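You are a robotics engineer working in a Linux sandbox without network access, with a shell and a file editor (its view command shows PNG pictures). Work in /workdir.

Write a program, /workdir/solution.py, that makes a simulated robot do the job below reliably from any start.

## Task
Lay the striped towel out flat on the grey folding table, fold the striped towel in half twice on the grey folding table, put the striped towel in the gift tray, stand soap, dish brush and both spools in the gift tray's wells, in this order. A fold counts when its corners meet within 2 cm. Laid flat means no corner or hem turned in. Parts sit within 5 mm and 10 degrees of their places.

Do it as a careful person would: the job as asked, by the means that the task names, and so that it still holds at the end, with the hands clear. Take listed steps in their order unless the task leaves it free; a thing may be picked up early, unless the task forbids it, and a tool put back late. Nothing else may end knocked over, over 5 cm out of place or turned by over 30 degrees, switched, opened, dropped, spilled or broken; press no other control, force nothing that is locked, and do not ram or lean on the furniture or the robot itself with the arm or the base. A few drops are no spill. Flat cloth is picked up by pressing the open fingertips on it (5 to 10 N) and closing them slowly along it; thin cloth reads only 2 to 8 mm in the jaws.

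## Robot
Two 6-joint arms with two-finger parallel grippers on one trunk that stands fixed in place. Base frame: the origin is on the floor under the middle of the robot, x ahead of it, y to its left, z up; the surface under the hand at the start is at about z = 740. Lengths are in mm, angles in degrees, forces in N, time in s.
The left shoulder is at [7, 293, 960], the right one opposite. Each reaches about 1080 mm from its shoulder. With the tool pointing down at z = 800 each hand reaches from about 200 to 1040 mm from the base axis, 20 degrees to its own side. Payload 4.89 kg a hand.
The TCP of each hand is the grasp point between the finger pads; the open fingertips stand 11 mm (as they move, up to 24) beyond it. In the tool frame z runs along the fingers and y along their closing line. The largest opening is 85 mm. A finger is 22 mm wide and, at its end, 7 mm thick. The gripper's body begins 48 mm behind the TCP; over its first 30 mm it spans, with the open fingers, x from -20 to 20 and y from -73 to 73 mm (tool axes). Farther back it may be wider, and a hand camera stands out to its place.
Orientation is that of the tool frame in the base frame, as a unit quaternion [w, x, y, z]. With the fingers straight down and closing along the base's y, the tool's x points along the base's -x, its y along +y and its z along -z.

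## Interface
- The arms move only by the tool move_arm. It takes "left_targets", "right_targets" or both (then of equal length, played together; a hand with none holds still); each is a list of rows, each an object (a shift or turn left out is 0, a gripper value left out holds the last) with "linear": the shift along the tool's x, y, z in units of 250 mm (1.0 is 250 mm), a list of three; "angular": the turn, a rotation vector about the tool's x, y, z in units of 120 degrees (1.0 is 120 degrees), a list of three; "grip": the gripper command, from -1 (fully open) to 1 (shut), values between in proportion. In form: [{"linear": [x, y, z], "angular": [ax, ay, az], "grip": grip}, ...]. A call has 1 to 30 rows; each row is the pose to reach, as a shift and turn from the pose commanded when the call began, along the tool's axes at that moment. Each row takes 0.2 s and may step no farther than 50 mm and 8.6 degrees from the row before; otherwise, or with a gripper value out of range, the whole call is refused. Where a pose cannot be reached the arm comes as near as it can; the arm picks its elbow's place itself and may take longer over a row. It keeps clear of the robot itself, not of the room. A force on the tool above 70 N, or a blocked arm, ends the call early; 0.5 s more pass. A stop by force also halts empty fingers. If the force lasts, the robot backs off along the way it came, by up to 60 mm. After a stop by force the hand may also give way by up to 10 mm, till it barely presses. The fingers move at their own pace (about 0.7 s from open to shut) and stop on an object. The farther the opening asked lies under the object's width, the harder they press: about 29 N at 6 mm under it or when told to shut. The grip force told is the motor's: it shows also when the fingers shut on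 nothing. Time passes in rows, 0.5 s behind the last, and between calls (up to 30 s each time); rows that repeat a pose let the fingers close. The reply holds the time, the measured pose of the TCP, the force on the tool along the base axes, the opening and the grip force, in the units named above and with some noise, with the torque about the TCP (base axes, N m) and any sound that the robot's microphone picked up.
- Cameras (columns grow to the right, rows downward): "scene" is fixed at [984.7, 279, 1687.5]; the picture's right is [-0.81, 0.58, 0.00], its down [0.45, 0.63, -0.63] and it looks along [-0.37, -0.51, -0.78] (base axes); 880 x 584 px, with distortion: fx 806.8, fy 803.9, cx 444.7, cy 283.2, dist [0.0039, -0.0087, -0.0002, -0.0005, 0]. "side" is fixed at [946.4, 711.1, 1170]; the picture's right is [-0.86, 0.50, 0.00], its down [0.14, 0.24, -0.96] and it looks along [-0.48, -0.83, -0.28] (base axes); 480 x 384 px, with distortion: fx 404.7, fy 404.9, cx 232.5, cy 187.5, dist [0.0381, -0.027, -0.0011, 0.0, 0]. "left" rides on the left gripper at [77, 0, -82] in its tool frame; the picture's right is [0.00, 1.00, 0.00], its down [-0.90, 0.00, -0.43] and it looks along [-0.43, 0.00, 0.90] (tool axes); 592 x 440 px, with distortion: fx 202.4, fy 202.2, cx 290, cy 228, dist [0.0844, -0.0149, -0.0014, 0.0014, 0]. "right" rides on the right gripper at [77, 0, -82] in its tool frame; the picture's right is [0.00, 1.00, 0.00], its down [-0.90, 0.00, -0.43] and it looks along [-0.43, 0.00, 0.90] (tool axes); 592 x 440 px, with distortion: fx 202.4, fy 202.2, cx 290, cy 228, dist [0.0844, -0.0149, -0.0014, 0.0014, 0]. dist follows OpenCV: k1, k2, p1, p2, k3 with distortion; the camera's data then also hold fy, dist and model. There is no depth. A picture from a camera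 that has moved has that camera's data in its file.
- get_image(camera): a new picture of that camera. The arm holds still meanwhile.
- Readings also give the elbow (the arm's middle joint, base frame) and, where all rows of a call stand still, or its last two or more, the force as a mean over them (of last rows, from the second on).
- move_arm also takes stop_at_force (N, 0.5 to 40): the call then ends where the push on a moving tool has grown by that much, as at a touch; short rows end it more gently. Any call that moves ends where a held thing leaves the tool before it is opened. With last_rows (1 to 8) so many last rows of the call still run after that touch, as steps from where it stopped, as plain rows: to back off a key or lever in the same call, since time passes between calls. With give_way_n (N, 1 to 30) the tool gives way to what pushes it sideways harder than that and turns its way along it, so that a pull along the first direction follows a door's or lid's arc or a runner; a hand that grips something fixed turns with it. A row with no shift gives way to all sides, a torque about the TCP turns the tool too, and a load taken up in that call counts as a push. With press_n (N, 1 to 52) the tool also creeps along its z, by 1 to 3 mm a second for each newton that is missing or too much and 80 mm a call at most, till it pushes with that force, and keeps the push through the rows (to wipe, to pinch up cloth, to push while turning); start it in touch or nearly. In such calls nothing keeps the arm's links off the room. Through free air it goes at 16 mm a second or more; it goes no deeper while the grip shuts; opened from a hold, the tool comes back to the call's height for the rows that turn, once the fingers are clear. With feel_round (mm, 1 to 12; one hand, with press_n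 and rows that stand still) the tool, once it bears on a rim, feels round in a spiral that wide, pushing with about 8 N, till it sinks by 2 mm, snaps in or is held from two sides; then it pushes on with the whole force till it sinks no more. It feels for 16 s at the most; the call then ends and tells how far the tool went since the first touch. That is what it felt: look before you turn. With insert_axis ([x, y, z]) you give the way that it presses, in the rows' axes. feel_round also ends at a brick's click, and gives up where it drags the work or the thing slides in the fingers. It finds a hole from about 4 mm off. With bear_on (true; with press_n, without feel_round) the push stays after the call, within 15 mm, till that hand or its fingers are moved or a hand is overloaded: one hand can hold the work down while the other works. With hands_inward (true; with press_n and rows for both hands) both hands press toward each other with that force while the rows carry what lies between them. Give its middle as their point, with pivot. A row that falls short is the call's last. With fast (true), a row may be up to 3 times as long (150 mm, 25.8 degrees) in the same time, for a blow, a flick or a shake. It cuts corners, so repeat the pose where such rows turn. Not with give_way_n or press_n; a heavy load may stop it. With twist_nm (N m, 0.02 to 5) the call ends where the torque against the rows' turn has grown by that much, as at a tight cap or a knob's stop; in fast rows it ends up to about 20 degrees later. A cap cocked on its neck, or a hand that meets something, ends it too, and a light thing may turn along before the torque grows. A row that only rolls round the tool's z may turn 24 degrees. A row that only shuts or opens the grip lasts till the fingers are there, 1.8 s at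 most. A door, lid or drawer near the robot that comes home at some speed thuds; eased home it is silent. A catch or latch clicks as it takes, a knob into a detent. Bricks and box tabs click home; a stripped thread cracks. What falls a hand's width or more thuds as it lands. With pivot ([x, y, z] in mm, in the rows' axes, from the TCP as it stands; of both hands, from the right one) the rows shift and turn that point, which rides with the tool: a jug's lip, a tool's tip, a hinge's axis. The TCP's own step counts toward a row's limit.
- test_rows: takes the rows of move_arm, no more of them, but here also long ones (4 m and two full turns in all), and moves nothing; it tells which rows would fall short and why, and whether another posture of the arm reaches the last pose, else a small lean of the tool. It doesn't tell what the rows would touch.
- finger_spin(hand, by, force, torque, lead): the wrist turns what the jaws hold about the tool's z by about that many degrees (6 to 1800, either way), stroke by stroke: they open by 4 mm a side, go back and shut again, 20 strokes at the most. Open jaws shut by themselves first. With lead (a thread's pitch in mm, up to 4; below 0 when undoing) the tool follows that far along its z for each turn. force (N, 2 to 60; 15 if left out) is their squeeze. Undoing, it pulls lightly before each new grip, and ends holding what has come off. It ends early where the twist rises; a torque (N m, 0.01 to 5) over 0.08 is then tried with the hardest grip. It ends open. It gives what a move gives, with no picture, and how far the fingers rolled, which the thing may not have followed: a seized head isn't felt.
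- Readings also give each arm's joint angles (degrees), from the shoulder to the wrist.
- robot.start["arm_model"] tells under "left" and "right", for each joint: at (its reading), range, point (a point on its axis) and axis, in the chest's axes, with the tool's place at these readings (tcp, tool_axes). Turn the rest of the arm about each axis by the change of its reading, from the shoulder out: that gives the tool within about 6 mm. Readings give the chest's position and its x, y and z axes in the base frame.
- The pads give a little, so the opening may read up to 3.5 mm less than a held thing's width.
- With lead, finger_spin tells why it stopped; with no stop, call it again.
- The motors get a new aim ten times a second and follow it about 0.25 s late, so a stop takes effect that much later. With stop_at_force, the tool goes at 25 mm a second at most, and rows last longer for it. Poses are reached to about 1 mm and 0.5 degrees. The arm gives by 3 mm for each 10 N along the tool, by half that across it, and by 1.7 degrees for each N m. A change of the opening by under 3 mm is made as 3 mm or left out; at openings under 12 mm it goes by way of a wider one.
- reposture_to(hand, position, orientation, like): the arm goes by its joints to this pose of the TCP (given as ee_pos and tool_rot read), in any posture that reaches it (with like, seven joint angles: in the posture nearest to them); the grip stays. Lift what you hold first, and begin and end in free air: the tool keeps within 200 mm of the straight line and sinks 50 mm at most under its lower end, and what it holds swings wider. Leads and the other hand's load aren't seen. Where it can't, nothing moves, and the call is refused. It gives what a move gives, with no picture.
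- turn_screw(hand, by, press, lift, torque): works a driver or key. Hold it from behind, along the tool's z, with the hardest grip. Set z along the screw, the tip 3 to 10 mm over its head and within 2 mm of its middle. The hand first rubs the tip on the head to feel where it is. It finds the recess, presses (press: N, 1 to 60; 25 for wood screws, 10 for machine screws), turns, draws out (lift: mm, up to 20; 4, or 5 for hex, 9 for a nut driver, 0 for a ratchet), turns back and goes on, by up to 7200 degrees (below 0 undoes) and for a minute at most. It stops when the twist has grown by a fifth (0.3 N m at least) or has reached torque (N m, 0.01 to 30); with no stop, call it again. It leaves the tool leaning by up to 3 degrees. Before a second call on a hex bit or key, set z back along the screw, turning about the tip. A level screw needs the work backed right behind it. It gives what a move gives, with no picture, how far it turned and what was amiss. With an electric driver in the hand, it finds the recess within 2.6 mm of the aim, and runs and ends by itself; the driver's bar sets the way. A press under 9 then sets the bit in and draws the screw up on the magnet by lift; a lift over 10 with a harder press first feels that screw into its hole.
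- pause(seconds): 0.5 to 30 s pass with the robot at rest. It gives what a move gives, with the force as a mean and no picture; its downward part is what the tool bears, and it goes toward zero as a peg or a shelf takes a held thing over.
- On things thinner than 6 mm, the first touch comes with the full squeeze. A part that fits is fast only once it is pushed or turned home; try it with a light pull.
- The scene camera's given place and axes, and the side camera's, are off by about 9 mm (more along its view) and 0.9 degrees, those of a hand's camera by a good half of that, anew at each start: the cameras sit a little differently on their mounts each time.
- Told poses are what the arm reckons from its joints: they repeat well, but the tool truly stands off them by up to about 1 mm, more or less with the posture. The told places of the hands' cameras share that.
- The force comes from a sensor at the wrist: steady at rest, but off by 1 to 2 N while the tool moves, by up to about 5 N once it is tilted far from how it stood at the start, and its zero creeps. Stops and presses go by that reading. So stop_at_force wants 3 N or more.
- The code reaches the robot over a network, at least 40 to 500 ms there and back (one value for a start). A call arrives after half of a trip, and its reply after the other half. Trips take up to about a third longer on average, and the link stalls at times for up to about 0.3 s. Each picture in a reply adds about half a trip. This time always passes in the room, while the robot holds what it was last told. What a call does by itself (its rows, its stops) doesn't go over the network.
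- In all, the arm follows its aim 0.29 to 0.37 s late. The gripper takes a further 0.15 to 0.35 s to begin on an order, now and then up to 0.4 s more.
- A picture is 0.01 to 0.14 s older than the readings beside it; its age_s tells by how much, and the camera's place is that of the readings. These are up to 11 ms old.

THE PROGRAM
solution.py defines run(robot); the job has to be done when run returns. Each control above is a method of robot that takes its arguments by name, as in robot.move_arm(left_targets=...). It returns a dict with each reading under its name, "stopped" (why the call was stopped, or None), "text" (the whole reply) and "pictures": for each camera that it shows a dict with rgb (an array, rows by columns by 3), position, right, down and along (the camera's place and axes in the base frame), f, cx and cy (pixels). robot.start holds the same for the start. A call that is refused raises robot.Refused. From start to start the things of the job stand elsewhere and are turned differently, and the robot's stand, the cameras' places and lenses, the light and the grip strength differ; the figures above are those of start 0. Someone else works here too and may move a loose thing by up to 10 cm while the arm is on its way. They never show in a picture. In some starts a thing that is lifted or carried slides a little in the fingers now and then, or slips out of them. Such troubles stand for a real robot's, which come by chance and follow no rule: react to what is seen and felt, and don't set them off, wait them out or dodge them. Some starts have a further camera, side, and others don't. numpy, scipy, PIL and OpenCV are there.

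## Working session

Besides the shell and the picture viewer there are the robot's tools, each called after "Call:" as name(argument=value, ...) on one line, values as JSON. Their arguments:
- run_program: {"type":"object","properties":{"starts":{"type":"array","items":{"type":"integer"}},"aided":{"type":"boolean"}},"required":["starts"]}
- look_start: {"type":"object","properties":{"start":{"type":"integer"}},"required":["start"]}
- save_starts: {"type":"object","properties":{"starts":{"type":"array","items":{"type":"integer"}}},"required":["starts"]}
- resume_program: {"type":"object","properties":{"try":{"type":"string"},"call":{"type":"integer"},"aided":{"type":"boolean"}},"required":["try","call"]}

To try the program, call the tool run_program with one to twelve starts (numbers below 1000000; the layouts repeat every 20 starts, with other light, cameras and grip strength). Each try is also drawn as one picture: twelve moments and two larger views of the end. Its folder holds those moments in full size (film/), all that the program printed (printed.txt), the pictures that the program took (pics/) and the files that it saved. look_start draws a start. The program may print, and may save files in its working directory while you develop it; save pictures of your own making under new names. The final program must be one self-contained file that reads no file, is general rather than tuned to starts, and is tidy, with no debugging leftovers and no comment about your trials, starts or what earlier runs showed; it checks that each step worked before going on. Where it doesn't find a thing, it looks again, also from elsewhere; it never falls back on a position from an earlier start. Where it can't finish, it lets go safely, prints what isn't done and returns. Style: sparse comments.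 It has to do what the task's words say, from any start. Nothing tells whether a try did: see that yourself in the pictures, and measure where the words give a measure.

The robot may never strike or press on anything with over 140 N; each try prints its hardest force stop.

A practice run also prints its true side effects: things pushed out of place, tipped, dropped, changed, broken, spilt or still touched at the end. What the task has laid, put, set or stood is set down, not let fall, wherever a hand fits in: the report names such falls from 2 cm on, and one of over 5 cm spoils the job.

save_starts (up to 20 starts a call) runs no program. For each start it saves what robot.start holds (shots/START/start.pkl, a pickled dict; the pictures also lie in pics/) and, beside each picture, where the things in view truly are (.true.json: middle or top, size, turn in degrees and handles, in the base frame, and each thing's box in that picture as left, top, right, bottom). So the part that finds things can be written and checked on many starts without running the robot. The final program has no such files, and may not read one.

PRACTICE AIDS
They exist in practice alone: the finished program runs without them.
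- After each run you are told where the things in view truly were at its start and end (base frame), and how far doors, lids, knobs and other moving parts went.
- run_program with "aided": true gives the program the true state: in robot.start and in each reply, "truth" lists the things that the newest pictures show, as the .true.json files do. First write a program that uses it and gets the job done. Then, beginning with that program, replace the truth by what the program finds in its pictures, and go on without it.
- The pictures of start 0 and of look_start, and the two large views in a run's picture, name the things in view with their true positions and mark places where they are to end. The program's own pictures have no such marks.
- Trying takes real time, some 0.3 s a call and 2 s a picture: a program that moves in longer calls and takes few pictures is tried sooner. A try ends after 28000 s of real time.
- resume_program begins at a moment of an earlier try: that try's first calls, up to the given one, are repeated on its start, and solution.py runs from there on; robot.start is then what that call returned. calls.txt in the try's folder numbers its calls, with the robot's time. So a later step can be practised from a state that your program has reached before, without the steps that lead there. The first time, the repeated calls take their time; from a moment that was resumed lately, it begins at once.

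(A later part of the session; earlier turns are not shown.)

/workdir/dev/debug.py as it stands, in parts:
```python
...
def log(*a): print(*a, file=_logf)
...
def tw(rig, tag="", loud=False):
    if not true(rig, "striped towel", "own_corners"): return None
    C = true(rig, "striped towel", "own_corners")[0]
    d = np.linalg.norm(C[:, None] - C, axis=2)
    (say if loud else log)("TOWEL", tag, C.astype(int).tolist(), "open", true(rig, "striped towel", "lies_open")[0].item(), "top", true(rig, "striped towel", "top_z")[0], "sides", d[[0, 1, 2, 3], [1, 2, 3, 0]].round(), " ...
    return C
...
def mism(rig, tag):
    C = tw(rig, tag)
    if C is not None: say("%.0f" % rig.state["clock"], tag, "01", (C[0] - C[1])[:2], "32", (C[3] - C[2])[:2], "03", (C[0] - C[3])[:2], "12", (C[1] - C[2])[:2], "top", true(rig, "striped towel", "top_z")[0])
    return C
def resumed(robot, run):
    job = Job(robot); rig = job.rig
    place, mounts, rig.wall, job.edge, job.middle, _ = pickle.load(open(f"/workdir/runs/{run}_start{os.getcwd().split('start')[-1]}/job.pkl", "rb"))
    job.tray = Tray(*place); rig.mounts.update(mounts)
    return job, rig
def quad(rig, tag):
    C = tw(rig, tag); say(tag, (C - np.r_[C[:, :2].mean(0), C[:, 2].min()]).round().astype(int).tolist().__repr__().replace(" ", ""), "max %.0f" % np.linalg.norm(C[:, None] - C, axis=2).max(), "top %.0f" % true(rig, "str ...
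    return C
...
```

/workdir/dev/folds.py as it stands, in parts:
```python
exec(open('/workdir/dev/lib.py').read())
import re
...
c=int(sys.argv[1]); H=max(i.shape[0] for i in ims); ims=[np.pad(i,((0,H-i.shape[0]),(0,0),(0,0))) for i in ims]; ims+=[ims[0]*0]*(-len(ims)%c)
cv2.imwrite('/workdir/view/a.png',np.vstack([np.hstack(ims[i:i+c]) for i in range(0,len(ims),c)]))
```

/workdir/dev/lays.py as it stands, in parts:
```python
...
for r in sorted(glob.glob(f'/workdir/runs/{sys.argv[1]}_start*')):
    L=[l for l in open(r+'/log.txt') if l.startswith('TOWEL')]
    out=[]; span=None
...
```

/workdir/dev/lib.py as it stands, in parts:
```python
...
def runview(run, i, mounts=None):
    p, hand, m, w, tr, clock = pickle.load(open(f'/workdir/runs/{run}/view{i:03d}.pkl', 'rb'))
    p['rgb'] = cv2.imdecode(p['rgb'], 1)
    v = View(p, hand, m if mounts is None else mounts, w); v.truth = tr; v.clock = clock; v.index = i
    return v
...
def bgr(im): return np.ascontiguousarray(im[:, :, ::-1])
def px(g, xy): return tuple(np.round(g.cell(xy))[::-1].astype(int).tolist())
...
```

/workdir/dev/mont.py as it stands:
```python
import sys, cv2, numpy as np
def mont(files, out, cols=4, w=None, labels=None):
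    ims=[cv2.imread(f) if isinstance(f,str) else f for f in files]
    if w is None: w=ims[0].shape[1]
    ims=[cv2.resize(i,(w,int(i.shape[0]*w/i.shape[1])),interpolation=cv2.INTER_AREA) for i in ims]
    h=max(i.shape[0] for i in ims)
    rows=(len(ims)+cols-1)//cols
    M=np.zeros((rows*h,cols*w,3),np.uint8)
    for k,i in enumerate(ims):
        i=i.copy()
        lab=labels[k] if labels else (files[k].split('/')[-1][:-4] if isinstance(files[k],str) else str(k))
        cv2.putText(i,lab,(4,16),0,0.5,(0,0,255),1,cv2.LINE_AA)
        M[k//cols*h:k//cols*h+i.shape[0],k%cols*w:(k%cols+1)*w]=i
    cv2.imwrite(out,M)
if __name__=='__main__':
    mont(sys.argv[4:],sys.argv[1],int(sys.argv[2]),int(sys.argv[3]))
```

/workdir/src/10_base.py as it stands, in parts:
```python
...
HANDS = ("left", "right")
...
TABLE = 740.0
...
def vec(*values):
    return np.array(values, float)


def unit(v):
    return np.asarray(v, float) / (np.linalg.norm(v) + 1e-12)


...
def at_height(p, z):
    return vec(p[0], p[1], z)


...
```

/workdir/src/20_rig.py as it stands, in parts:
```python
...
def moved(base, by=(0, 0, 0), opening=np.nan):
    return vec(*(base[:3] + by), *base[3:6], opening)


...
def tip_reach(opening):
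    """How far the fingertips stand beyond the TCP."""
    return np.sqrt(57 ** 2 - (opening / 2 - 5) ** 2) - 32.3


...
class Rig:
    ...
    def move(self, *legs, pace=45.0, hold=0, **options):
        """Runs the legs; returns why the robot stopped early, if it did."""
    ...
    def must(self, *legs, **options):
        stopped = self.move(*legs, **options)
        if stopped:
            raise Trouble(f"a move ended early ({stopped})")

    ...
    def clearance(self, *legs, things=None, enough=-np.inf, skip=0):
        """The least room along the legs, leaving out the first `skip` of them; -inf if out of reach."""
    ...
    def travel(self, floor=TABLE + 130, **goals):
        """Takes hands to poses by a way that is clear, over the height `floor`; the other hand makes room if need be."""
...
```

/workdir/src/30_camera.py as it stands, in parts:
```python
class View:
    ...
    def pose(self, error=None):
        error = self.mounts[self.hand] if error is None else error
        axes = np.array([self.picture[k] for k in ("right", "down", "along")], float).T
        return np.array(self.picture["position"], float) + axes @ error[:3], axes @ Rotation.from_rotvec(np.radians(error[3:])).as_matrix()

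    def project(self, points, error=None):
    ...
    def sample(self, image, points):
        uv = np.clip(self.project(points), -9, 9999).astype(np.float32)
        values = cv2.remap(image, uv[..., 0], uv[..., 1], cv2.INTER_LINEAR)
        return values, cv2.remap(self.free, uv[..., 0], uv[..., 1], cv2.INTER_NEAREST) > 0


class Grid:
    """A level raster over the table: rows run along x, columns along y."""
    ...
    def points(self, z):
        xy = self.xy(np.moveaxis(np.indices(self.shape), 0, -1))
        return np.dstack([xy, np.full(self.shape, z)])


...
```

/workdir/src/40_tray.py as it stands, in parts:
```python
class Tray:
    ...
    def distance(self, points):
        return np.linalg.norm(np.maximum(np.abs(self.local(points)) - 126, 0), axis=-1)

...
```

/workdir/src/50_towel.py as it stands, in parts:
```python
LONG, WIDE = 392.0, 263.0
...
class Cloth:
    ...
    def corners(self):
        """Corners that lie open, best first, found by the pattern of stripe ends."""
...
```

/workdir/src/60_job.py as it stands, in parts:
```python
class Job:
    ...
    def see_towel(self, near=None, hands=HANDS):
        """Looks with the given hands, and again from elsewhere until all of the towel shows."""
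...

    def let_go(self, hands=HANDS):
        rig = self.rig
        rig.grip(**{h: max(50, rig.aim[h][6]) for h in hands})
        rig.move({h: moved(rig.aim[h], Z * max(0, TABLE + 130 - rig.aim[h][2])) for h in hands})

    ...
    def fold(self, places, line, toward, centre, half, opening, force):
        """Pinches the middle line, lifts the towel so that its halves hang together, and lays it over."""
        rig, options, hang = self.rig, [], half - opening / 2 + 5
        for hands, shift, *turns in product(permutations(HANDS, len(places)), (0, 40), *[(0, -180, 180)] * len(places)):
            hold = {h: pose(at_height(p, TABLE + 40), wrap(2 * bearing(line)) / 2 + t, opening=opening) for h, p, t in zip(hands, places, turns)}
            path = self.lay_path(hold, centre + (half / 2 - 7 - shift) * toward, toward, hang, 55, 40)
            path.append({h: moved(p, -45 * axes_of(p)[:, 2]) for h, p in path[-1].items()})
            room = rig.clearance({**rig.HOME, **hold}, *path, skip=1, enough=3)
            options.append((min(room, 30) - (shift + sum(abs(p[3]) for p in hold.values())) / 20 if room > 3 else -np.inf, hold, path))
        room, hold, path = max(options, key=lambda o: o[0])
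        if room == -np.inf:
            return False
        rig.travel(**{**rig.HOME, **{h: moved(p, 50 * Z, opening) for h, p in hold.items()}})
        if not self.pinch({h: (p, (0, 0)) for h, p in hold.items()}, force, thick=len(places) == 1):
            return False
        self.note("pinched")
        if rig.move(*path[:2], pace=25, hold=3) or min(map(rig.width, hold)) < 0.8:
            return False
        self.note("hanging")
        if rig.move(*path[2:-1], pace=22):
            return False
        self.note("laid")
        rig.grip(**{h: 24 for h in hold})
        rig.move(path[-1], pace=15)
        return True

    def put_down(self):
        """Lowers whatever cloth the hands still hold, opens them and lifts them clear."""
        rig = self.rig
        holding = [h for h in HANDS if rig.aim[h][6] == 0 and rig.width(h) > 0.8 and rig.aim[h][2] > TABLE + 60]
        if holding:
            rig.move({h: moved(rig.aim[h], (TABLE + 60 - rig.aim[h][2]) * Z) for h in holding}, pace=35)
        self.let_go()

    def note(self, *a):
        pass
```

```bash
cd /workdir && cat src/30_camera.py src/40_tray.py src/50_towel.py
```

```text
class View:
    """A hand camera's picture, with the pose corrected by the estimated error of its mount."""

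    def __init__(self, picture, hand, mounts, opening=85.0):
        self.picture, self.hand, self.mounts = picture, hand, mounts
        self.rgb = np.asarray(picture["rgb"])
        self.K = np.array([[picture["f"], 0, picture["cx"]], [0, picture["fy"], picture["cy"]], [0, 0, 1]], float)
        self.dist = np.array(picture["dist"], float)
        self.log = np.log(self.rgb.astype(np.float32) + 8)
        self.free = np.zeros(self.rgb.shape[:2], np.uint8)
        self.free[2:-2, 2:-2] = 1
        inner, outer = 0.9 * opening - 22, 0.9 * opening + 62
        for s in (-1, 1):
            outline = [(inner, 0), (outer - 18, 0), (outer + 25, 55), (330, 130), (330, 230), (0, 230), (0, 95), (inner + 15, 95)]
            cv2.fillPoly(self.free, [np.int32([(picture["cx"] + s * u, picture["cy"] + 8 + v) for u, v in outline])], 0)

    def pose(self, error=None):
        error = self.mounts[self.hand] if error is None else error
        axes = np.array([self.picture[k] for k in ("right", "down", "along")], float).T
        return np.array(self.picture["position"], float) + axes @ error[:3], axes @ Rotation.from_rotvec(np.radians(error[3:])).as_matrix()

    def project(self, points, error=None):
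        position, axes = self.pose(error)
        d = (np.asarray(points, float) - position) @ axes
        x, y = (d[..., i] / np.maximum(d[..., 2], 1e-3) for i in (0, 1))
        k1, k2, p1, p2, k3 = self.dist
        r2 = np.minimum(x * x + y * y, 4.5)
        s = 1 + r2 * (k1 + r2 * (k2 + r2 * k3))
        u, v = x * s + 2 * p1 * x * y + p2 * (r2 + 2 * x * x), y * s + p1 * (r2 + 2 * y * y) + 2 * p2 * x * y
        return np.stack([self.K[0, 2] + self.K[0, 0] * u, self.K[1, 2] + self.K[1, 1] * v], -1)

    def sample(self, image, points):
        uv = np.clip(self.project(points), -9, 9999).astype(np.float32)
        values = cv2.remap(image, uv[..., 0], uv[..., 1], cv2.INTER_LINEAR)
        return values, cv2.remap(self.free, uv[..., 0], uv[..., 1], cv2.INTER_NEAREST) > 0


class Grid:
    """A level raster over the table: rows run along x, columns along y."""

    def __init__(self, centre, half, step):
        self.step = step
        self.origin = np.asarray(centre[:2], float) - half
        self.shape = tuple((2 * np.broadcast_to(half, 2) / step).astype(int) + 1)

    def xy(self, cells):
        return self.origin + self.step * np.asarray(cells, float)

    def cell(self, xy):
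        return (np.asarray(xy, float)[..., :2] - self.origin) / self.step

    def points(self, z):
        xy = self.xy(np.moveaxis(np.indices(self.shape), 0, -1))
        return np.dstack([xy, np.full(self.shape, z)])


def find_edges(view, image, points, normals, reach):
    """Pixels near the given points where the image rises most steeply along the normals."""
    uv = view.project(points)
    way = view.project(points + normals) - uv
    offsets = np.linspace(-reach, reach, 33)
    offsets = np.r_[2 * offsets[0] - offsets[1], offsets, 2 * offsets[-1] - offsets[-2]]
    values, seen = view.sample(image, points[:, None] + offsets[:, None] * normals[:, None])
    slope = (values[:, 2:] - values[:, :-2]) / (offsets[2] - offsets[0])
    slope = ndimage.gaussian_filter1d(slope, 1.5, axis=1, mode="nearest")
    best = (slope * np.exp(-0.5 * (offsets[1:-1] / reach) ** 2)).argmax(1).clip(1, 31)
    before, peak, after = (slope[np.arange(len(best)), best + i] for i in (-1, 0, 1))
    shift = offsets[best + 1] + (offsets[1] - offsets[0]) * np.clip((before - after) / np.minimum(before - 2 * peak + after, -1e-9) / 2, -1, 1)
    along = view.project(points + np.cross(normals, Z)) - uv
    across = along[:, ::-1] * (1, -1) / (np.linalg.norm(along, axis=1)[:, None] + 1e-9)
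    steep = peak / (np.abs((way * across).sum(1)) + 1e-9)
    valid = seen.all(1) & (best > 1) & (best < 31)
    return view.project(points + shift[:, None] * normals), across, np.where(valid, steep, 0), seen.all(1)


class Tray:
    """The gift tray; in its own frame the wells lie along the +x side, the largest at +y."""

    PLATE, RIM, FLOOR = TABLE + 19, TABLE + 23, TABLE + 5
    BAY = vec(-33.7, 0), vec(86, 119)
    WELLS = [(vec(89, y), r) for y, r in ((85.6, 28), (15.7, 23.5), (-44.2, 17.5), (-96, 17.5))]

    def __init__(self, x, y, yaw):
        self.place, self.turn = vec(x, y, yaw), turn(Z, yaw)

    def world(self, points):
        return np.asarray(points, float) @ self.turn.T + at_height(self.place, 0)

    def local(self, points):
        return (np.asarray(points, float)[..., :2] - self.place[:2]) @ self.turn[:2, :2]

    def distance(self, points):
        return np.linalg.norm(np.maximum(np.abs(self.local(points)) - 126, 0), axis=-1)

    def well(self, index):
        return self.world(at_height(self.WELLS[index][0], self.PLATE))

    @classmethod
    def edges(cls):
        """Points on the upper edges of the wells and the bay, and the ways to their brighter side."""
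        ring = np.array([at_height(heading(a), 0) for a in range(0, 360, 12)])
        points, normals = [at_height(c, cls.PLATE) + r * ring for c, r in cls.WELLS], [ring] * 4
        middle, half = (at_height(v, 0) for v in cls.BAY)
        for normal, z in ((X, cls.PLATE), (-X, cls.RIM), (Y, cls.RIM), (-Y, cls.RIM)):
            points.append(middle + z * Z + half * (normal + np.linspace(-0.88, 0.88, 22)[:, None] * np.cross(normal, Z)))
            normals.append(np.tile(normal, (22, 1)))
        return np.vstack(points), np.vstack(normals)

    def refine(self, views, mounts=None, reaches=(16, 10, 6, 3, 2.5)):
        """The tray fitted to the views, and the share of its edges found; given `mounts`, these are fitted too."""
        points, normals = self.edges()
        images = [cv2.GaussianBlur(v.log.mean(2), (0, 0), 0.7) for v in views]
        x = np.concatenate([self.place] + [mounts[h] for h in HANDS if mounts])
        prior = 0.3 / np.tile([4, 4, 6, 0.5, 0.5, 0.5], 2)[:len(x) - 3]

        def misses(x):
            errors, world = dict(zip(HANDS, x[3:].reshape(-1, 6))), Tray(*x[:3]).world(points)
            return np.concatenate([x[3:] * prior] + [
                ((v.project(world, errors.get(v.hand)) - uv) * across).sum(1) * np.minimum(steep / 0.08, 1) * (steep > 0.02)
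                for v, (uv, across, steep, _) in zip(views, found)])

        for reach in reaches:
            tray = Tray(*x[:3])
            found = [find_edges(v, image, tray.world(points), normals @ tray.turn.T, reach) for v, image in zip(views, images)]
            x = least_squares(misses, x, loss="cauchy", f_scale=reach / 8, max_nfev=15, x_scale=([5, 5, 1] + [5, 5, 5, 1, 1, 1] * 2)[:len(x)]).x
            if mounts:
                mounts.update(zip(HANDS, x[3:].reshape(2, 6)))
        hits = (np.abs(misses(x)[len(prior):]) < 1) & (np.concatenate([f[2] for f in found]) > 0.02)
        return Tray(*x[:3]), hits.sum() / max(sum(f[3].sum() for f in found), 90)

    @classmethod
    def sight(cls, view):
        """Finds the tray in one view as a wooden square with the right edges."""
        grid = Grid(view.pose()[0] * (0, 1, 0) + 650 * X, vec(480, 620), 6)
        colour, seen = view.sample(view.log, grid.points(cls.PLATE))
        wood, seen = np.clip(colour[..., 0] - colour[..., 2], 0, 0.8) * seen, seen.astype(np.float32)
        cells, best = np.moveaxis(np.indices((71, 71)) - 35, 0, -1) * grid.step, (-1, None, 0)
        for yaw in range(-45, 45, 5):
            size = np.abs(cells @ turn(Z, yaw)[:2, :2]).max(2)
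            kernels = [np.float32(k / k.sum()) for k in (size < 122, (size > 130) & (size < 150))]
            (inner, shown), (outer, round_shown) = ([cv2.filter2D(m, -1, k, borderType=cv2.BORDER_CONSTANT) for m in (wood, seen)] for k in kernels)
            score = (inner / np.maximum(shown, 0.6) - outer / np.maximum(round_shown, 0.01)) * (round_shown > 0.4)
            if score.max() > best[0]:
                best = score.max(), grid.xy(np.unravel_index(score.argmax(), score.shape)), yaw
        return max((cls(*best[1], best[2] + k).refine([view]) for k in (0, 90, 180, -90)), key=lambda fit: fit[1])


LONG, WIDE = 392.0, 263.0
BANDS = [(0, 9)] + [(a + 63.4 * k, b + 63.4 * k) for k in range(4) for a, b in ((23, 32), (40.5, 44.5))] + [(254.5, 263)]


def stripes(v):
    """How blue the towel is at v mm from the hem that has the wide stripe next to it."""
    return sum(np.clip(0.5 + np.minimum(v - a, b - v) / 3, 0, 1) for a, b in BANDS)


def disc(radius):
    return cv2.getStructuringElement(cv2.MORPH_ELLIPSE, (2 * int(radius) + 1,) * 2)


class Corner:
    """A corner of the towel: `along` runs down its hem, `inward` across the stripes; `hem` tells the two hems apart."""

    def __init__(self, xy, along, inward, hem=None, score=0.0):
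        self.xy, self.along, self.inward, self.hem, self.score = xy, along, inward, hem, score

    def at(self, u, v):
        return self.xy + np.multiply.outer(u, self.along) + np.multiply.outer(v, self.inward)


class Cloth:
    """The towel as the views show it from above."""

    def __init__(self, views, centre, half, keep_out=None, step=1.5):
        self.grid = grid = Grid(centre, half, step)
        points = grid.points(TABLE + 2)
        colour, detail, best = np.zeros((*grid.shape, 3), np.float32), np.zeros(grid.shape), np.zeros(grid.shape)
        for view in views:
            values, seen = view.sample(view.log, points)
            seen = cv2.erode(np.uint8(seen), disc(7 / step)) > 0
            if seen.any():
                values -= np.median(values[seen], axis=0)
                grey = values[..., :2].mean(2)
                fine = cv2.GaussianBlur(np.abs(cv2.GaussianBlur(grey, (0, 0), 0.9 / step) - cv2.GaussianBlur(grey, (0, 0), 2.2 / step)), (0, 0), 2 / step)
                nearness = seen / np.linalg.norm(points - view.pose()[0], axis=2)
                better = nearness > best
                colour[better], best[better] = values[better], nearness[better]
                detail[better] = fine[better] / (np.percentile(fine[seen], 25) + 1e-3)
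        self.seen, self.colour = best > 0, colour
        usable = self.seen if keep_out is None else self.seen & ~keep_out(points)
        tint = cv2.GaussianBlur(colour[..., 2] - colour[..., 0], (0, 0), 0.8 / step)
        ground = cv2.blur(cv2.morphologyEx(np.maximum(tint, -0.1), cv2.MORPH_OPEN, disc(12 / step)), (9, 9))
        blue = (tint - np.minimum(ground, 0.2)) * (colour[..., 2] > -1.3)
        level = np.clip(0.8 * cv2.dilate(blue, disc(15 / step)), 0.3, 0.9)
        blue = np.clip((blue - 0.06) / (level - 0.06), 0, 1) * usable
        lines = cv2.morphologyEx(np.uint8(blue > 0.55), cv2.MORPH_OPEN, np.ones((2, 2)))
        lines &= np.uint8(ndimage.binary_dilation(cv2.erode(lines, disc(14 / step)), iterations=int(30 / step)) == 0)
        labels, count = ndimage.label(cv2.dilate(lines, disc(26 / step)))
        near = labels == 1 + np.argmax(ndimage.sum(lines, labels, range(1, count + 1))) if count else labels > 0
        self.blue, self.lines = blue * near, lines * near
        outline = (detail > 3.5) & (cv2.dilate(np.uint8(near), disc(22 / step)) > 0) & usable
        body = ndimage.binary_fill_holes(cv2.morphologyEx(np.uint8(outline), cv2.MORPH_CLOSE, disc(6 / step)))
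        body = cv2.dilate(cv2.erode(np.uint8(body), disc(12 / step)), disc(6 / step))
        labels, _ = ndimage.label(body | cv2.morphologyEx(self.lines, cv2.MORPH_CLOSE, disc(9 / step)))
        self.mask = ndimage.binary_fill_holes(np.isin(labels, labels[self.lines > 0]))
        self.points = grid.xy(np.argwhere(self.mask))
        self.area = len(self.points) * step ** 2
        rim = cv2.dilate(np.uint8(self.mask), disc(6 / step)) > 0
        self.whole = self.area > 4000 and self.seen[rim].all() and not (rim[[0, -1]].any() or rim[:, [0, -1]].any())

    def value(self, image, xy):
        return ndimage.map_coordinates(np.float32(image), np.moveaxis(self.grid.cell(xy), -1, 0), order=1)

    def corners(self):
        """Corners that lie open, best first, found by the pattern of stripe ends."""
        def pattern(u, v, hem):
            return np.clip(0.5 + u / 3, 0, 1) * stripes(WIDE - v if hem else v)

        def likeness(x, hem, flip):
            corner = Corner(x[:2], x[4] * heading(x[2]), x[5] * flip * heading(x[2] + 90 + x[3]), hem)
            return corner, self.value(smooth, corner.at(u, v)).ravel()

        if not self.lines.any():
            return []
        rows, columns = (slice(max(i.min() - 12, 0), i.max() + 12, 2) for i in np.nonzero(self.lines))
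        smooth = cv2.GaussianBlur(np.float32(self.blue), (0, 0), 1 / self.grid.step)
        coarse = cv2.GaussianBlur(smooth, (0, 0), 1.5 / self.grid.step)[rows, columns]
        cells = np.moveaxis(np.indices((49, 49)) - 24, 0, -1) * 2 * self.grid.step
        seeds = []
        for flip, angle in product((1, -1), range(0, 360, 10)):
            u, v = cells @ heading(angle), cells @ heading(angle + 90) * flip
            inside = np.float32((u > -14) & (u < 34) & (v > -14) & (v < 54))
            total, square = (cv2.filter2D(m, -1, inside, borderType=cv2.BORDER_CONSTANT) for m in (coarse, coarse ** 2))
            spread = np.sqrt(np.maximum(square - total ** 2 / inside.sum(), 0) + 3)
            for hem in (0, 1):
                kernel = pattern(u, v, hem) * inside
                kernel = np.float32(unit(kernel - kernel.sum() / inside.sum() * inside))
                score = cv2.filter2D(coarse, -1, kernel, borderType=cv2.BORDER_CONSTANT) / spread
                for i, j in np.argwhere((score == cv2.dilate(score, np.ones((9, 9)))) & (score > 0.5)):
                    seeds.append((score[i, j], self.grid.xy((rows.start + 2 * i, columns.start + 2 * j)), angle, hem, flip))
        u, v = np.meshgrid(np.arange(-14, 34, 2.0), np.arange(-14, 54, 1.5))
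        found, tried = [], []
        for _, xy, angle, hem, flip in sorted(seeds, key=lambda s: -s[0]):
            if len(tried) < 40 and not any(length(xy - t[0]) < 14 and abs(wrap(angle - t[1])) < 25 and t[2:] == (hem, flip) for t in tried):
                tried.append((xy, angle, hem, flip))
                wanted = pattern(u, v, hem).ravel()
                x = least_squares(lambda x: np.r_[likeness(np.r_[x[:4], 1, x[4]], hem, flip)[1] - wanted, x[3] / 15, (x[4] - 1) * 12],
                                  vec(*xy, angle, 0, 1), x_scale=(1, 1, 2, 2, 0.02), diff_step=None, max_nfev=12).x
                corner, seen = likeness(np.r_[x[:4], 1, x[4]], hem, flip)
                beyond = self.value(self.mask, corner.at(u, v)[(u < -7) | (v < -7)]).mean()
                corner.score = unit(seen - seen.mean()) @ unit(wanted - wanted.mean()) - abs(x[3]) / 300 - 0.08 * beyond
                corner.beyond, corner.skew, corner.scale = beyond, x[3], x[4]
                corner.inward = unit(corner.inward)
                found.append(corner)
        found.sort(key=lambda c: -c.score)
        return [c for i, c in enumerate(found) if all(length(c.xy - d.xy) > 25 for d in found[:i])]

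    def hem_end(self, corner):
        """Follows the hem from a corner; gives the place where it ends and how long it was."""
        p, angle, trail = corner.at(12, 4.5), bearing(corner.along), []
        side = np.sign(corner.along[0] * corner.inward[1] - corner.along[1] * corner.inward[0])
        ahead, turns = np.arange(4, 17, 3)[:, None], np.arange(-24, 25, 4)
        while len(trail) < (LONG - 12) / 6:
            fits = []
            for t in turns:
                line, across = p + ahead * heading(angle + t), heading(angle + t + 90)
                middle = np.mean([self.value(self.blue, line + k * across) for k in (-2, 0, 2)])
                fits.append((middle - 0.25 * self.value(self.blue, line + 10 * side * across).mean() - abs(t) / 250, t, middle))
            _, t, middle = max(fits)
            if middle < 0.35:
                break
            p, angle = p + 6 * heading(angle + t), angle + 0.6 * t
            trail.append(p)
        if len(trail) < 10:
            return None, 0
        along = unit(trail[-10] - trail[-2])
        inward = side * vec(along[1], -along[0])
        return Corner(trail[-1] - 4.5 * inward - 6 * along, along, inward, corner.hem), 18 + 6 * len(trail)

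    def tips(self):
        """The points of the outline that stick out, the sharpest first."""
        mask = np.float32(self.mask)
        around = disc(45 / self.grid.step).astype(np.float32)
        crowd = cv2.filter2D(mask, -1, around / around.sum(), borderType=cv2.BORDER_CONSTANT)
        edge = np.argwhere(self.mask & (cv2.erode(np.uint8(self.mask), disc(1)) == 0))
        xy, blue = self.grid.xy(edge), cv2.dilate(self.lines, disc(5 / self.grid.step))
        far = np.linalg.norm(xy - self.points.mean(0), axis=1)
        tips = []
        for i in np.argsort(crowd[tuple(edge.T)] - 0.25 * far / far.max() - 0.05 * blue[tuple(edge.T)]):
            if len(tips) < 6 and all(length(xy[i] - t) > 70 for t in tips):
                tips.append(xy[i])
        return tips

    def spot(self, tip, opening, way=None):
        """The place and closing line nearest the tip at which both fingertips come down on cloth."""
        near = self.points[np.linalg.norm(self.points - tip, axis=1) < 75][::3]
        best = (np.inf, None, None)
        for angle in range(0, 180, 15) if len(near) else ():
            d, across = heading(angle), heading(angle + 90)
            pads = [np.mean([self.value(self.mask, near + s * (opening / 2 + 8) * d + k * across) for k in (-9, -4, 0, 4, 9)], axis=0) for s in (-1, 1)]
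            cost = np.linalg.norm(near - tip, axis=1) + 60 * (1 - np.minimum(*pads)) + 1000 * (np.minimum(*pads) < 0.55)
            cost += 0 if way is None else 30 * (1 - abs(d @ way))
            if cost.min() < min(best[0], 1000):
                best = cost.min(), near[cost.argmin()], d if way is None or d @ way > 0 else -d
        return best[1:]

    def sheet(self, corners):
        """The four corners in turn, hem first, if the towel lies open with nothing turned in."""
        for a, b, c, d in (order for four in combinations([c for c in corners if c.score > 0.8][:7], 4)
                           for order in [sorted(four, key=lambda k: (k.hem, k.xy @ four[0].along))]):
            ring = np.array([a.xy, b.xy, d.xy, c.xy])
            sides = np.linalg.norm(ring - np.roll(ring, -1, 0), axis=1)
            if (a.hem, b.hem, c.hem, d.hem) == (0, 0, 1, 1) and np.all(np.abs(sides - (LONG, WIDE, LONG, WIDE)) < 45):
                return ring
```

```bash
cd /workdir && cat dev/debug.py dev/e6.py dev/e3.py dev/lib.py dev/build.sh; cat shots/0/pics/000_scene.true.json | head -c 3500
```

```text
# ---- dev only
import time, os, pickle, json
np.set_printoptions(suppress=True, precision=1, linewidth=200)
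_logf = open("log.txt", "a", buffering=1)
def log(*a): print(*a, file=_logf)
def say(*a): print(*a); log(*a)
_move = Rig.move
def _logged(s, *legs, **kw):
    t = time.time(); r = _move(s, *legs, **kw)
    hs = [h for h in HANDS if any(h in l for l in legs)]
    log("  [%.1f|%.1fs]" % (s.state["clock"], time.time() - t), kw, r, *["%s p%s y%.0f l%s f%s w%.1f" % (h[0], s.at(h), s.aim[h][3], s.aim[h][4:6].round(), s.force(h), s.width(h)) for h in hs])
    if r == "fell short": log("SHORT", s.state["text"][:100], s.state["text"].split("chest axes")[1][60:500])
    return r
Rig.move = _logged
_look = Rig.look
VIEWS = []
def _looked(s, hand):
    v = _look(s, hand); VIEWS.append(v)
    v.index = len(VIEWS) - 1
    log("  look", hand, v.index, "w%.0f" % s.width(hand))
    with open("view%03d.pkl" % v.index, "wb") as f:
        p = dict(v.picture); p["rgb"] = cv2.imencode(".png", np.ascontiguousarray(p["rgb"]), [cv2.IMWRITE_PNG_COMPRESSION, 1])[1]
        pickle.dump((p, hand, {h: m.copy() for h, m in s.mounts.items()}, s.width(hand), s.state.get("truth"), s.state["clock"]), f)
    return v
Rig.look = _looked
def true(rig, name, key):
    t = rig.state.get("truth") or []
    return [np.array(o[key]) for o in t if o["name"] == name and key in o]
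def tw(rig, tag="", loud=False):
    if not true(rig, "striped towel", "own_corners"): return None
    C = true(rig, "striped towel", "own_corners")[0]
    d = np.linalg.norm(C[:, None] - C, axis=2)
    (say if loud else log)("TOWEL", tag, C.astype(int).tolist(), "open", true(rig, "striped towel", "lies_open")[0].item(), "top", true(rig, "striped towel", "top_z")[0], "sides", d[[0, 1, 2, 3], [1, 2, 3, 0]].round(), "diag", d[[0, 1], [2, 3]].round())
    return C
def layout():
    return int(os.getcwd().split("start")[-1]) % 20
def known(name, key):
    return [np.array(t[key]) for t in json.load(open(f"/workdir/shots/{layout()}/pics/000_scene.true.json"))["things"] if t["name"] == name and key in t]
def variant(n):
    k = 0
    while True:
        try:
            os.close(os.open("/workdir/dev/var/%d" % k, os.O_CREAT | os.O_EXCL)); say("VARIANT", k % n); return k % n
        except FileExistsError: k += 1
def bgr(im): return np.ascontiguousarray(im[:, :, ::-1])
def px(g, xy): return tuple(np.round(g.cell(xy))[::-1].astype(int).tolist())
NOTES = [0]
def _note(s, tag, cloth=None, corners=None):
    C = tw(s.rig, "%.0fs " % s.rig.state["clock"] + tag)
    if C is None: log("NOTE", s.rig.state["clock"], tag)
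    if cloth is not None:
        log("   corners", [(c.xy.round().tolist(), c.hem, round(c.score, 2)) for c in (corners or [])[:6]])
        im = drawcloth(cloth.views, cloth, C, corners, 0.8)
        g = cloth.grid; m = (cloth.points.min(0) + cloth.points.max(0)) / 2
        i, j = np.clip(g.cell(m).astype(int) - (130, 180), 0, np.maximum(np.array(g.shape) - (260, 360), 0))
        im = im[i:i + 260, j:j + 360].copy(); cv2.putText(im, tag, (4, 250), 0, 0.5, (0, 0, 0), 1, cv2.LINE_AA)
        cv2.imwrite("note%03d.png" % NOTES[0], im); NOTES[0] += 1
Job.note = _note
def drawcloth(v,c,C=None,corners=None,minscore=0.6):
    g=c.grid; vs=v if isinstance(v,list) else [v]
    im=np.zeros((*g.shape,3),np.uint8); best=np.zeros(g.shape); P=g.points(742)
    for v in vs:
        t,s=v.sample(v.rgb,P); near=s/np.linalg.norm(P-v.pose()[0],axis=2); im[near>best]=t[near>best]; best=np.maximum(best,near)
    im=bgr(im)
    cs,_=cv2.findContours(np.uint8(c.mask),cv2.RETR_LIST,cv2.CHAIN_APPROX_NONE); cv2.drawContours(im,cs,-1,(0,255,0),1)
    if C is not None:
        for k,p in enumerate(C): cv2.circle(im,px(g,p),4,(0,0,255),1); cv2.putText(im,str(k),tuple(np.add(px(g,p),(5,-3)).tolist()),0,0.35,(0,0,255))
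    for k in corners or []:
        if k.score>minscore:
            col=(255,0,255) if k.hem else (0,140,255)
            cv2.line(im,px(g,k.xy),px(g,k.at(34,0)),col,2); cv2.line(im,px(g,k.xy),px(g,k.at(0,54)),col,1)
            cv2.putText(im,'%.0f'%(k.score*100),px(g,k.at(-22,-22)),0,0.45,(0,0,0),1,cv2.LINE_AA)
    return im
def mism(rig, tag):
    C = tw(rig, tag)
    if C is not None: say("%.0f" % rig.state["clock"], tag, "01", (C[0] - C[1])[:2], "32", (C[3] - C[2])[:2], "03", (C[0] - C[3])[:2], "12", (C[1] - C[2])[:2], "top", true(rig, "striped towel", "top_z")[0])
    return C
def resumed(robot, run):
    job = Job(robot); rig = job.rig
    place, mounts, rig.wall, job.edge, job.middle, _ = pickle.load(open(f"/workdir/runs/{run}_start{os.getcwd().split('start')[-1]}/job.pkl", "rb"))
    job.tray = Tray(*place); rig.mounts.update(mounts)
    return job, rig
def quad(rig, tag):
    C = tw(rig, tag); say(tag, (C - np.r_[C[:, :2].mean(0), C[:, 2].min()]).round().astype(int).tolist().__repr__().replace(" ", ""), "max %.0f" % np.linalg.norm(C[:, None] - C, axis=2).max(), "top %.0f" % true(rig, "striped towel", "top_z")[0], "w", *[round(rig.width(h), 1) for h in HANDS])
    return C
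def moved_all(leg, by): return {h: moved(p, by) for h, p in leg.items()}
def run(robot):
    job, rig = resumed(robot, "019")
    rig.move({"left": moved(rig.aim["left"])})
    kind, d = [("pin", 35), ("pin", 49), ("pin", 63), ("spat", 0)][variant(4)]
    C = quad(rig, "start")
    K = true(rig, "striped towel", "corners")[0][:, :2]
    near = K[np.argsort(K[:, 0])[:2]]; near = near[np.argsort(-near[:, 1])]; line = unit(near[0] - near[1]); inward = vec(line[1], -line[0])
    ends = {"left": near[0] - 22 * line, "right": near[1] + 24 * line}
    bay = job.tray.world(vec(*Tray.BAY[0], 0))[:2]; toward = -job.tray.turn[:2, 0]
    if kind == "pin":
        w = d + 10
        hold = {h: pose(at_height(p + (d - w / 2) * inward, TABLE + 40), bearing(inward) - 90 * SIDE[h], opening=w) for h, p in ends.items()}
        rig.travel(**{h: moved(p, 50 * Z, w) for h, p in hold.items()})
        job.pinch({h: (p, w / 2 * inward) for h, p in hold.items()}, 8, thick=True)
        hold = {h: moved(rig.aim[h]) for h in HANDS}
        hang = 131 - d + 8
        path = job.lay_path(hold, bay + (64 - d) * toward, toward, hang, 50, 0, Tray.FLOOR)
    else:
        w = 44
        hold = {h: pose(at_height(p, TABLE), bearing(inward) - 90 * SIDE[h], -48 * inward, opening=w) for h, p in ends.items()}
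        def at(h, ahead, w, up=0):
            z = axes_of(hold[h])[:, 2]; c = unit(np.cross(np.cross(z, -Z), z))
            return moved(hold[h], at_height(ahead * inward, 7 + up) - tip_reach(w) * z - w / 2 * c, w)
        rig.travel(**{h: at(h, -15, w, 50) for h in HANDS})
        rig.move({h: at(h, -15, w) for h in HANDS}, pace=25); rig.move({h: at(h, 22, w) for h in HANDS}, pace=8); quad(rig, "under")
        rig.move(*({h: at(h, 22 + k, o) for h in HANDS} for k, o in ((3, 32), (6, 22), (9, 13), (12, 0), (12, 0))))
        hold = {h: moved(rig.aim[h]) for h in HANDS}; hang = 120
        path = job.lay_path(hold, bay + 56 * toward, toward, hang, 50, 40, Tray.FLOOR)
    quad(rig, "pinched")
    rig.move(moved_all(path[0], 30 * Z), pace=25, hold=3); quad(rig, "hanging")
    rig.move(moved_all(path[1], 30 * Z), moved_all(path[1], 14 * Z), pace=30, hold=3)
    rig.move(moved_all(path[2], 10 * Z), *path[3:], pace=22); quad(rig, "laid")
    if kind == "pin":
        rig.move({h: moved(rig.aim[h]) for h in HANDS}, hold=5, press_n=6)
        rig.move(*({h: moved(rig.aim[h], at_height(o / 2 * toward, tip_reach(o) - tip_reach(0)), o) for h in HANDS} for o in np.linspace(16, d + 4, 4)), press_n=6)
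    else:
        rig.grip(left=24, right=24); rig.move({h: moved(p, -45 * axes_of(p)[:, 2]) for h, p in path[-1].items()}, pace=15)
    rig.move({h: moved(rig.aim[h], 90 * Z) for h in HANDS})
    v = rig.look_at(at_height(bay, 750), [("right", 250, 0, (0, 0))]); cv2.imwrite("end.png", bgr(v.rgb)[40:300, 140:440])
    quad(rig, "TRAY"); say("  in bay", job.tray.local(true(rig, "striped towel", "centre")[0]) - Tray.BAY[0])
def run(robot):
    job = Job(robot); rig = job.rig
    job.survey_room()
    try:
        ring = job.flatten(); tw(rig, "FLAT %.0f" % rig.state["clock"], True)
        a, b = ring[:2].mean(0), ring[2:].mean(0); d = unit(b - a)
        ok = job.fold([a + 15 * d, b - 15 * d], vec(0, -1), job.middle, LONG / 2, 38, 8)
        job.put_down()
        cloth = job.see_towel(); job.note("fold1 %s" % ok, cloth, cloth.corners())
        C = mism(rig, "FOLD1")
        if not ok: return
        m = C[:, :2].mean(0); across = unit(C[0, :2] + C[1, :2] - C[2, :2] - C[3, :2]); way = vec(-across[1], across[0]); way *= np.sign(way[1])
        ok = job.fold([m - 22 * way, m - 170 * way], vec(-1, 0), vec(max(job.middle[0], 600), job.middle[1]), WIDE / 2, 54, 12)
        job.put_down()
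        cloth = job.see_towel(); job.note("fold2 %s" % ok, cloth, cloth.corners())
        mism(rig, "FOLD2")
        with open("job.pkl", "wb") as f: pickle.dump((job.tray.place, rig.mounts, rig.wall, job.edge, job.middle, rig.aim), f)
    except Trouble as e: say(e)
import json, glob, sys, time, os, pickle
for _f in sorted(glob.glob('/workdir/src/*.py')): exec(compile(open(_f).read(), _f, 'exec'))
np.set_printoptions(suppress=True, precision=1, linewidth=200)
sys.path.insert(0, '/workdir/dev')
from mont import mont
def loadpic(path):
    c = json.load(open(path[:-4] + ".json"))
    c["rgb"] = cv2.imread(path)[:, :, ::-1].copy()
    return c
def loadview(path, mounts, opening=85.0):
    return View(loadpic(path), 'left' if 'left' in os.path.basename(path) else 'right', mounts, opening)
import functools
@functools.cache
def truth(n):
    return json.load(open(f'/workdir/shots/{n%20}/pics/000_scene.true.json'))['things']
def thing(n, name, key):
    return [np.array(t[key]) for t in truth(n) if t['name'] == name and key in t]
def runview(run, i, mounts=None):
    p, hand, m, w, tr, clock = pickle.load(open(f'/workdir/runs/{run}/view{i:03d}.pkl', 'rb'))
    p['rgb'] = cv2.imdecode(p['rgb'], 1)
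    v = View(p, hand, m if mounts is None else mounts, w); v.truth = tr; v.clock = clock; v.index = i
    return v
def runviews(run, mounts=None):
    return [runview(run, i, mounts) for i in range(len(glob.glob(f'/workdir/runs/{run}/view*.pkl')))]
def bgr(im): return np.ascontiguousarray(im[:, :, ::-1])
def px(g, xy): return tuple(np.round(g.cell(xy))[::-1].astype(int).tolist())
def drawcloth(v,c,C=None,corners=None,minscore=0.6):
    g=c.grid; vs=v if isinstance(v,list) else [v]
    im=np.zeros((*g.shape,3),np.uint8); best=np.zeros(g.shape); P=g.points(742)
    for v in vs:
        t,s=v.sample(v.rgb,P); near=s/np.linalg.norm(P-v.pose()[0],axis=2); im[near>best]=t[near>best]; best=np.maximum(best,near)
    im=bgr(im)
    cs,_=cv2.findContours(np.uint8(c.mask),cv2.RETR_LIST,cv2.CHAIN_APPROX_NONE); cv2.drawContours(im,cs,-1,(0,255,0),1)
    if C is not None:
        for k,p in enumerate(C): cv2.circle(im,px(g,p),4,(0,0,255),1); cv2.putText(im,str(k),tuple(np.add(px(g,p),(5,-3)).tolist()),0,0.35,(0,0,255))
    for k in corners or []:
        if k.score>minscore:
            col=(255,0,255) if k.hem else (0,140,255)
            cv2.line(im,px(g,k.xy),px(g,k.at(34,0)),col,2); cv2.line(im,px(g,k.xy),px(g,k.at(0,54)),col,1)
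            cv2.putText(im,'%.0f'%(k.score*100),px(g,k.at(-22,-22)),0,0.45,(0,0,0),1,cv2.LINE_AA)
    return im
#!/bin/sh
cd /workdir; cat src/*.py dev/debug.py "$@" > solution.py; python3 -m py_compile solution.py && wc -l solution.py
{"time_s": 0.0, "things": [{"name": "striped towel", "centre": [558.0, -14.0, 760.0], "corners": [[452.0, -63.0, 741.0], [518.0, -115.0, 761.0], [636.0, 9.0, 778.0], [548.0, 107.0, 753.0]], "top_z": 803.0, "own_corners": [[542.0, 93.0, 741.0], [626.0, -5.0, 741.0], [462.0, -39.0, 741.0], [627.0, 32.0, 744.0]], "lies_open": 0.19, "box": [545, 368, 662, 516]}, {"name": "grey folding table", "top": [688.0, 53.0, 740.0], "size": [1370.0, 700.0], "yaw": -90.0}, {"name": "gift tray", "top": [508.0, -312.0, 745.0], "size": [234.0, 168.0], "yaw": -90.0}, {"name": "round soap", "centre": [530.0, -500.0, 757.0], "size": [53.0, 53.0, 34.0], "yaw": -119.0, "tilt": 0, "foot_top_z": [740.0, 774.0], "box": [375, 187, 409, 224]}, {"name": "dish brush", "centre": [845.0, -483.0, 771.0], "size": [44.0, 44.0, 63.0], "yaw": 74.0, "tilt": 0, "foot_top_z": [740.0, 803.0], "box": [198, 279, 235, 325]}, {"name": "yarn spool", "centre": [667.0, -540.0, 765.0], "size": [32.0, 32.0, 50.0], "yaw": -45.0, "tilt": 0, "foot_top_z": [740.0, 790.0], "box": [291, 206, 316, 243]}, {"name": "yarn spool", "centre": [865.0, -356.0, 765.0], "size": [32.0, 32.0, 50.0], "yaw": -21.0, "tilt": 0, "foot_top_z": [740.0, 790.0], "box": [228, 350, 260, 390]}, {"name": "gift tray", "centre": [542.0, -312.0, 752.0], "size": [250.0, 252.0, 24.0], "yaw": -90.0, "tilt": 0, "foot_top_z": [740.0, 764.0], "box": [339, 195, 566, 392]}]}
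```

```bash
cd /workdir && python3 - <<'E'
import re
s=open('src/60_job.py').read()
s=s.replace("force, thick=len(places) == 1)","force, thick=half < 150)")
s=s.replace('''    def let_go(self, hands=HANDS):''','''    def stroke(self, places, shifts, force=5):
        """Presses the shut fingertips on the cloth at two places and slides them by the shifts."""
        rig, options = self.rig, []
        for order, turned in product(((0, 1), (1, 0)), product((0, 60, -60), repeat=2)):
            start = {h: pose(at_height(places[i], TABLE + tip_reach(0) + 7), yaw, opening=0) for h, i, yaw in zip(HANDS, order, turned)}
            end = {h: moved(start[h], at_height(shifts[i], 0)) for h, i in zip(HANDS, order)}
            options.append((min(rig.clearance(start, end, skip=1, enough=0), 25) - sum(map(abs, turned)) / 30, order, start))
            if options[-1][0] > 20:
                break
        room, order, start = max(options, key=lambda o: o[0])
        if room < 0 or min(self.tray.distance(np.add(places, shifts))) < 20:
            return False
        rig.travel(TABLE + 70, **{h: moved(p, 30 * Z, 0) for h, p in start.items()})
        rig.must(start, pace=30)
        rig.move({h: moved(rig.aim[h]) for h in HANDS}, hold=3, press_n=force)
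        rig.move({h: moved(rig.aim[h], at_height(shifts[i], 0)) for h, i in zip(HANDS, order)}, pace=8, hold=1, press_n=force)
        rig.move({h: moved(rig.aim[h], 45 * Z) for h in HANDS}, pace=25)
        return True

    def let_go(self, hands=HANDS):''')
open('src/60_job.py','w').write(s)
E
cat > dev/e7.py <<'E'
def run(robot):
    job, rig = resumed(robot, "019")
    rig.move({"left": moved(rig.aim["left"])})
    C = tw(rig, "start", True)[:, :2]
    for i in (1,):
        a, b = C[i], C[i + 2]; d = unit(b - a)
        ok = job.stroke([a + 11 * d, b - 11 * d], [-9 * d, 9 * d]); job.see_towel(); C = tw(rig, "diag %s" % ok, True)[:, :2]
    a, b = C[:2].mean(0), C[2:].mean(0); d = unit(b - a)
    ok = job.fold([a + 15 * d, b - 15 * d], d, vec(0, -1), job.middle, LONG / 2, 38, 8)
    job.put_down()
    cloth = job.see_towel(); job.note("fold1 %s" % ok, cloth, cloth.corners())
    C = mism(rig, "FOLD1")
    m = C[:, :2].mean(0); across = unit(C[0, :2] + C[1, :2] - C[2, :2] - C[3, :2]); across *= np.sign(across[0]); way = vec(-across[1], across[0])
    m = m + 7 * across
    ok = job.fold([m - 22 * way, m - 170 * way], way, vec(-1, 0), vec(max(job.middle[0], 600), job.middle[1]), WIDE / 2 + 7, 66, 12)
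    job.put_down()
    cloth = job.see_towel(); job.note("fold2 %s" % ok, cloth, cloth.corners())
    quad(rig, "FOLD2")
E
sh dev/build.sh dev/e7.py
```

```text
993 solution.py
```

Call:
resume_program(try="019_start9", call=95, aided=true)

```text
start 9: the program ran to its end; ended at 250 s after 41 calls; force stops 0; side effects: none; picture: runs/029_start9/film.png
truly, at the start (base frame, mm): striped towel middle [579.0, -21.0, 762.0], its own corners [[502.0, 84.0, 741.0], [603.0, 45.0, 741.0], [506.0, -117.0, 747.0], [662.0, 24.0, 741.0]], 23% lying open; grey folding table top [738.0, 103.0, 740.0], turned -90.0 degrees; gift tray top [558.0, -262.0, 745.0], turned -90.0 degrees; round soap middle [860.0, -472.0, 757.0], turned 157.0 degrees; dish brush middle [774.0, -472.0, 771.0], turned 66.0 degrees; yarn spool middle [621.0, -457.0, 765.0], turned -164.0 degrees; yarn spool middle [425.0, -507.0, 765.0], turned -87.0 degrees; gift tray middle [592.0, -262.0, 752.0], turned -90.0 degrees
truly, at the end (base frame, mm): striped towel middle [588.0, 127.0, 744.0], its own corners [[654.0, 220.0, 741.0], [657.0, 217.0, 744.0], [660.0, 215.0, 749.0], [644.0, 220.0, 750.0]], 27% lying open; grey folding table top [738.0, 103.0, 740.0], turned -90.0 degrees; gift tray top [558.0, -262.0, 745.0], turned -90.0 degrees; round soap middle [860.0, -472.0, 757.0], turned 157.0 degrees; dish brush middle [774.0, -472.0, 771.0], turned 66.0 degrees; yarn spool middle [621.0, -457.0, 765.0], turned -164.0 degrees; yarn spool middle [425.0, -507.0, 765.0], turned -87.0 degrees; gift tray middle [592.0, -262.0, 752.0], turned -90.0 degrees
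TOWEL start [[449, 320, 741], [461, -74, 747], [725, -68, 741], [714, 320, 743]] open 0.99 top 749.0 sides [394. 264. 388. 265.] diag [476. 468.]
TOWEL diag True [[449, 318, 741], [458, -75, 747], [724, -70, 741], [715, 322, 743]] open 0.99 top 748.0 sides [393. 266. 392. 266.] diag [476. 473.]
214 FOLD1 01 [-3.  2.] 32 [-4. 12.] 03 [-266.    1.] 12 [-267.   11.] top 755.0
FOLD2 [[0,2,0],[3,-1,3],[6,-3,8],[-10,2,9]] max 17 top 762 w 85.1 85.1
```

```bash
cd /workdir && cat > dev/t10.py <<'E'
exec(open('/workdir/dev/lib.py').read())
import re
tiles=[]
for d in sorted(glob.glob('/workdir/runs/019_start*')):
    L=open(d+'/log.txt').read().split('\n'); run=os.path.basename(d)
    for i,l in enumerate(L):
        if 'sheet' in l:
            idx=[int(m.group(1)) for k in L[i+1:i+12] for m in [re.match(r'  look \w+ (\d+)',k)] if m][:4]
            for j in idx:
                v=runview(run,j); t=[o for o in v.truth if o['name']=='striped towel']
                if not t: continue
                C=np.array(t[0]['own_corners']); pos,ax=v.pose()
                uv=v.project(C); k=np.linalg.norm(uv-(290,165),axis=1).argmin()
                tiles.append((run,j,k,C))
pickle.dump(tiles,open('/workdir/dev/close019.pkl','wb')); print(len(tiles))
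ims=[]
for run,j,k,C in tiles:
    v=runview(run,j); g=Grid(C[k,:2]+0.12*(C[:,:2].mean(0)-C[k,:2]),55,1.0); im=bgr(v.sample(v.rgb,g.points(742))[0])
    cv2.circle(im,px(g,C[k]),2,(0,0,255),-1); cv2.putText(im,'%d z%d'%(len(ims),C[k,2]-740),(2,10),0,0.35,(0,0,0)); ims.append(im)
while len(ims)%14: ims.append(ims[0]*0)
cv2.imwrite('/workdir/view/a.png',np.vstack([np.hstack(ims[i:i+14]) for i in range(0,len(ims),14)]))
E
python3 dev/t10.py
```

```text
104
```

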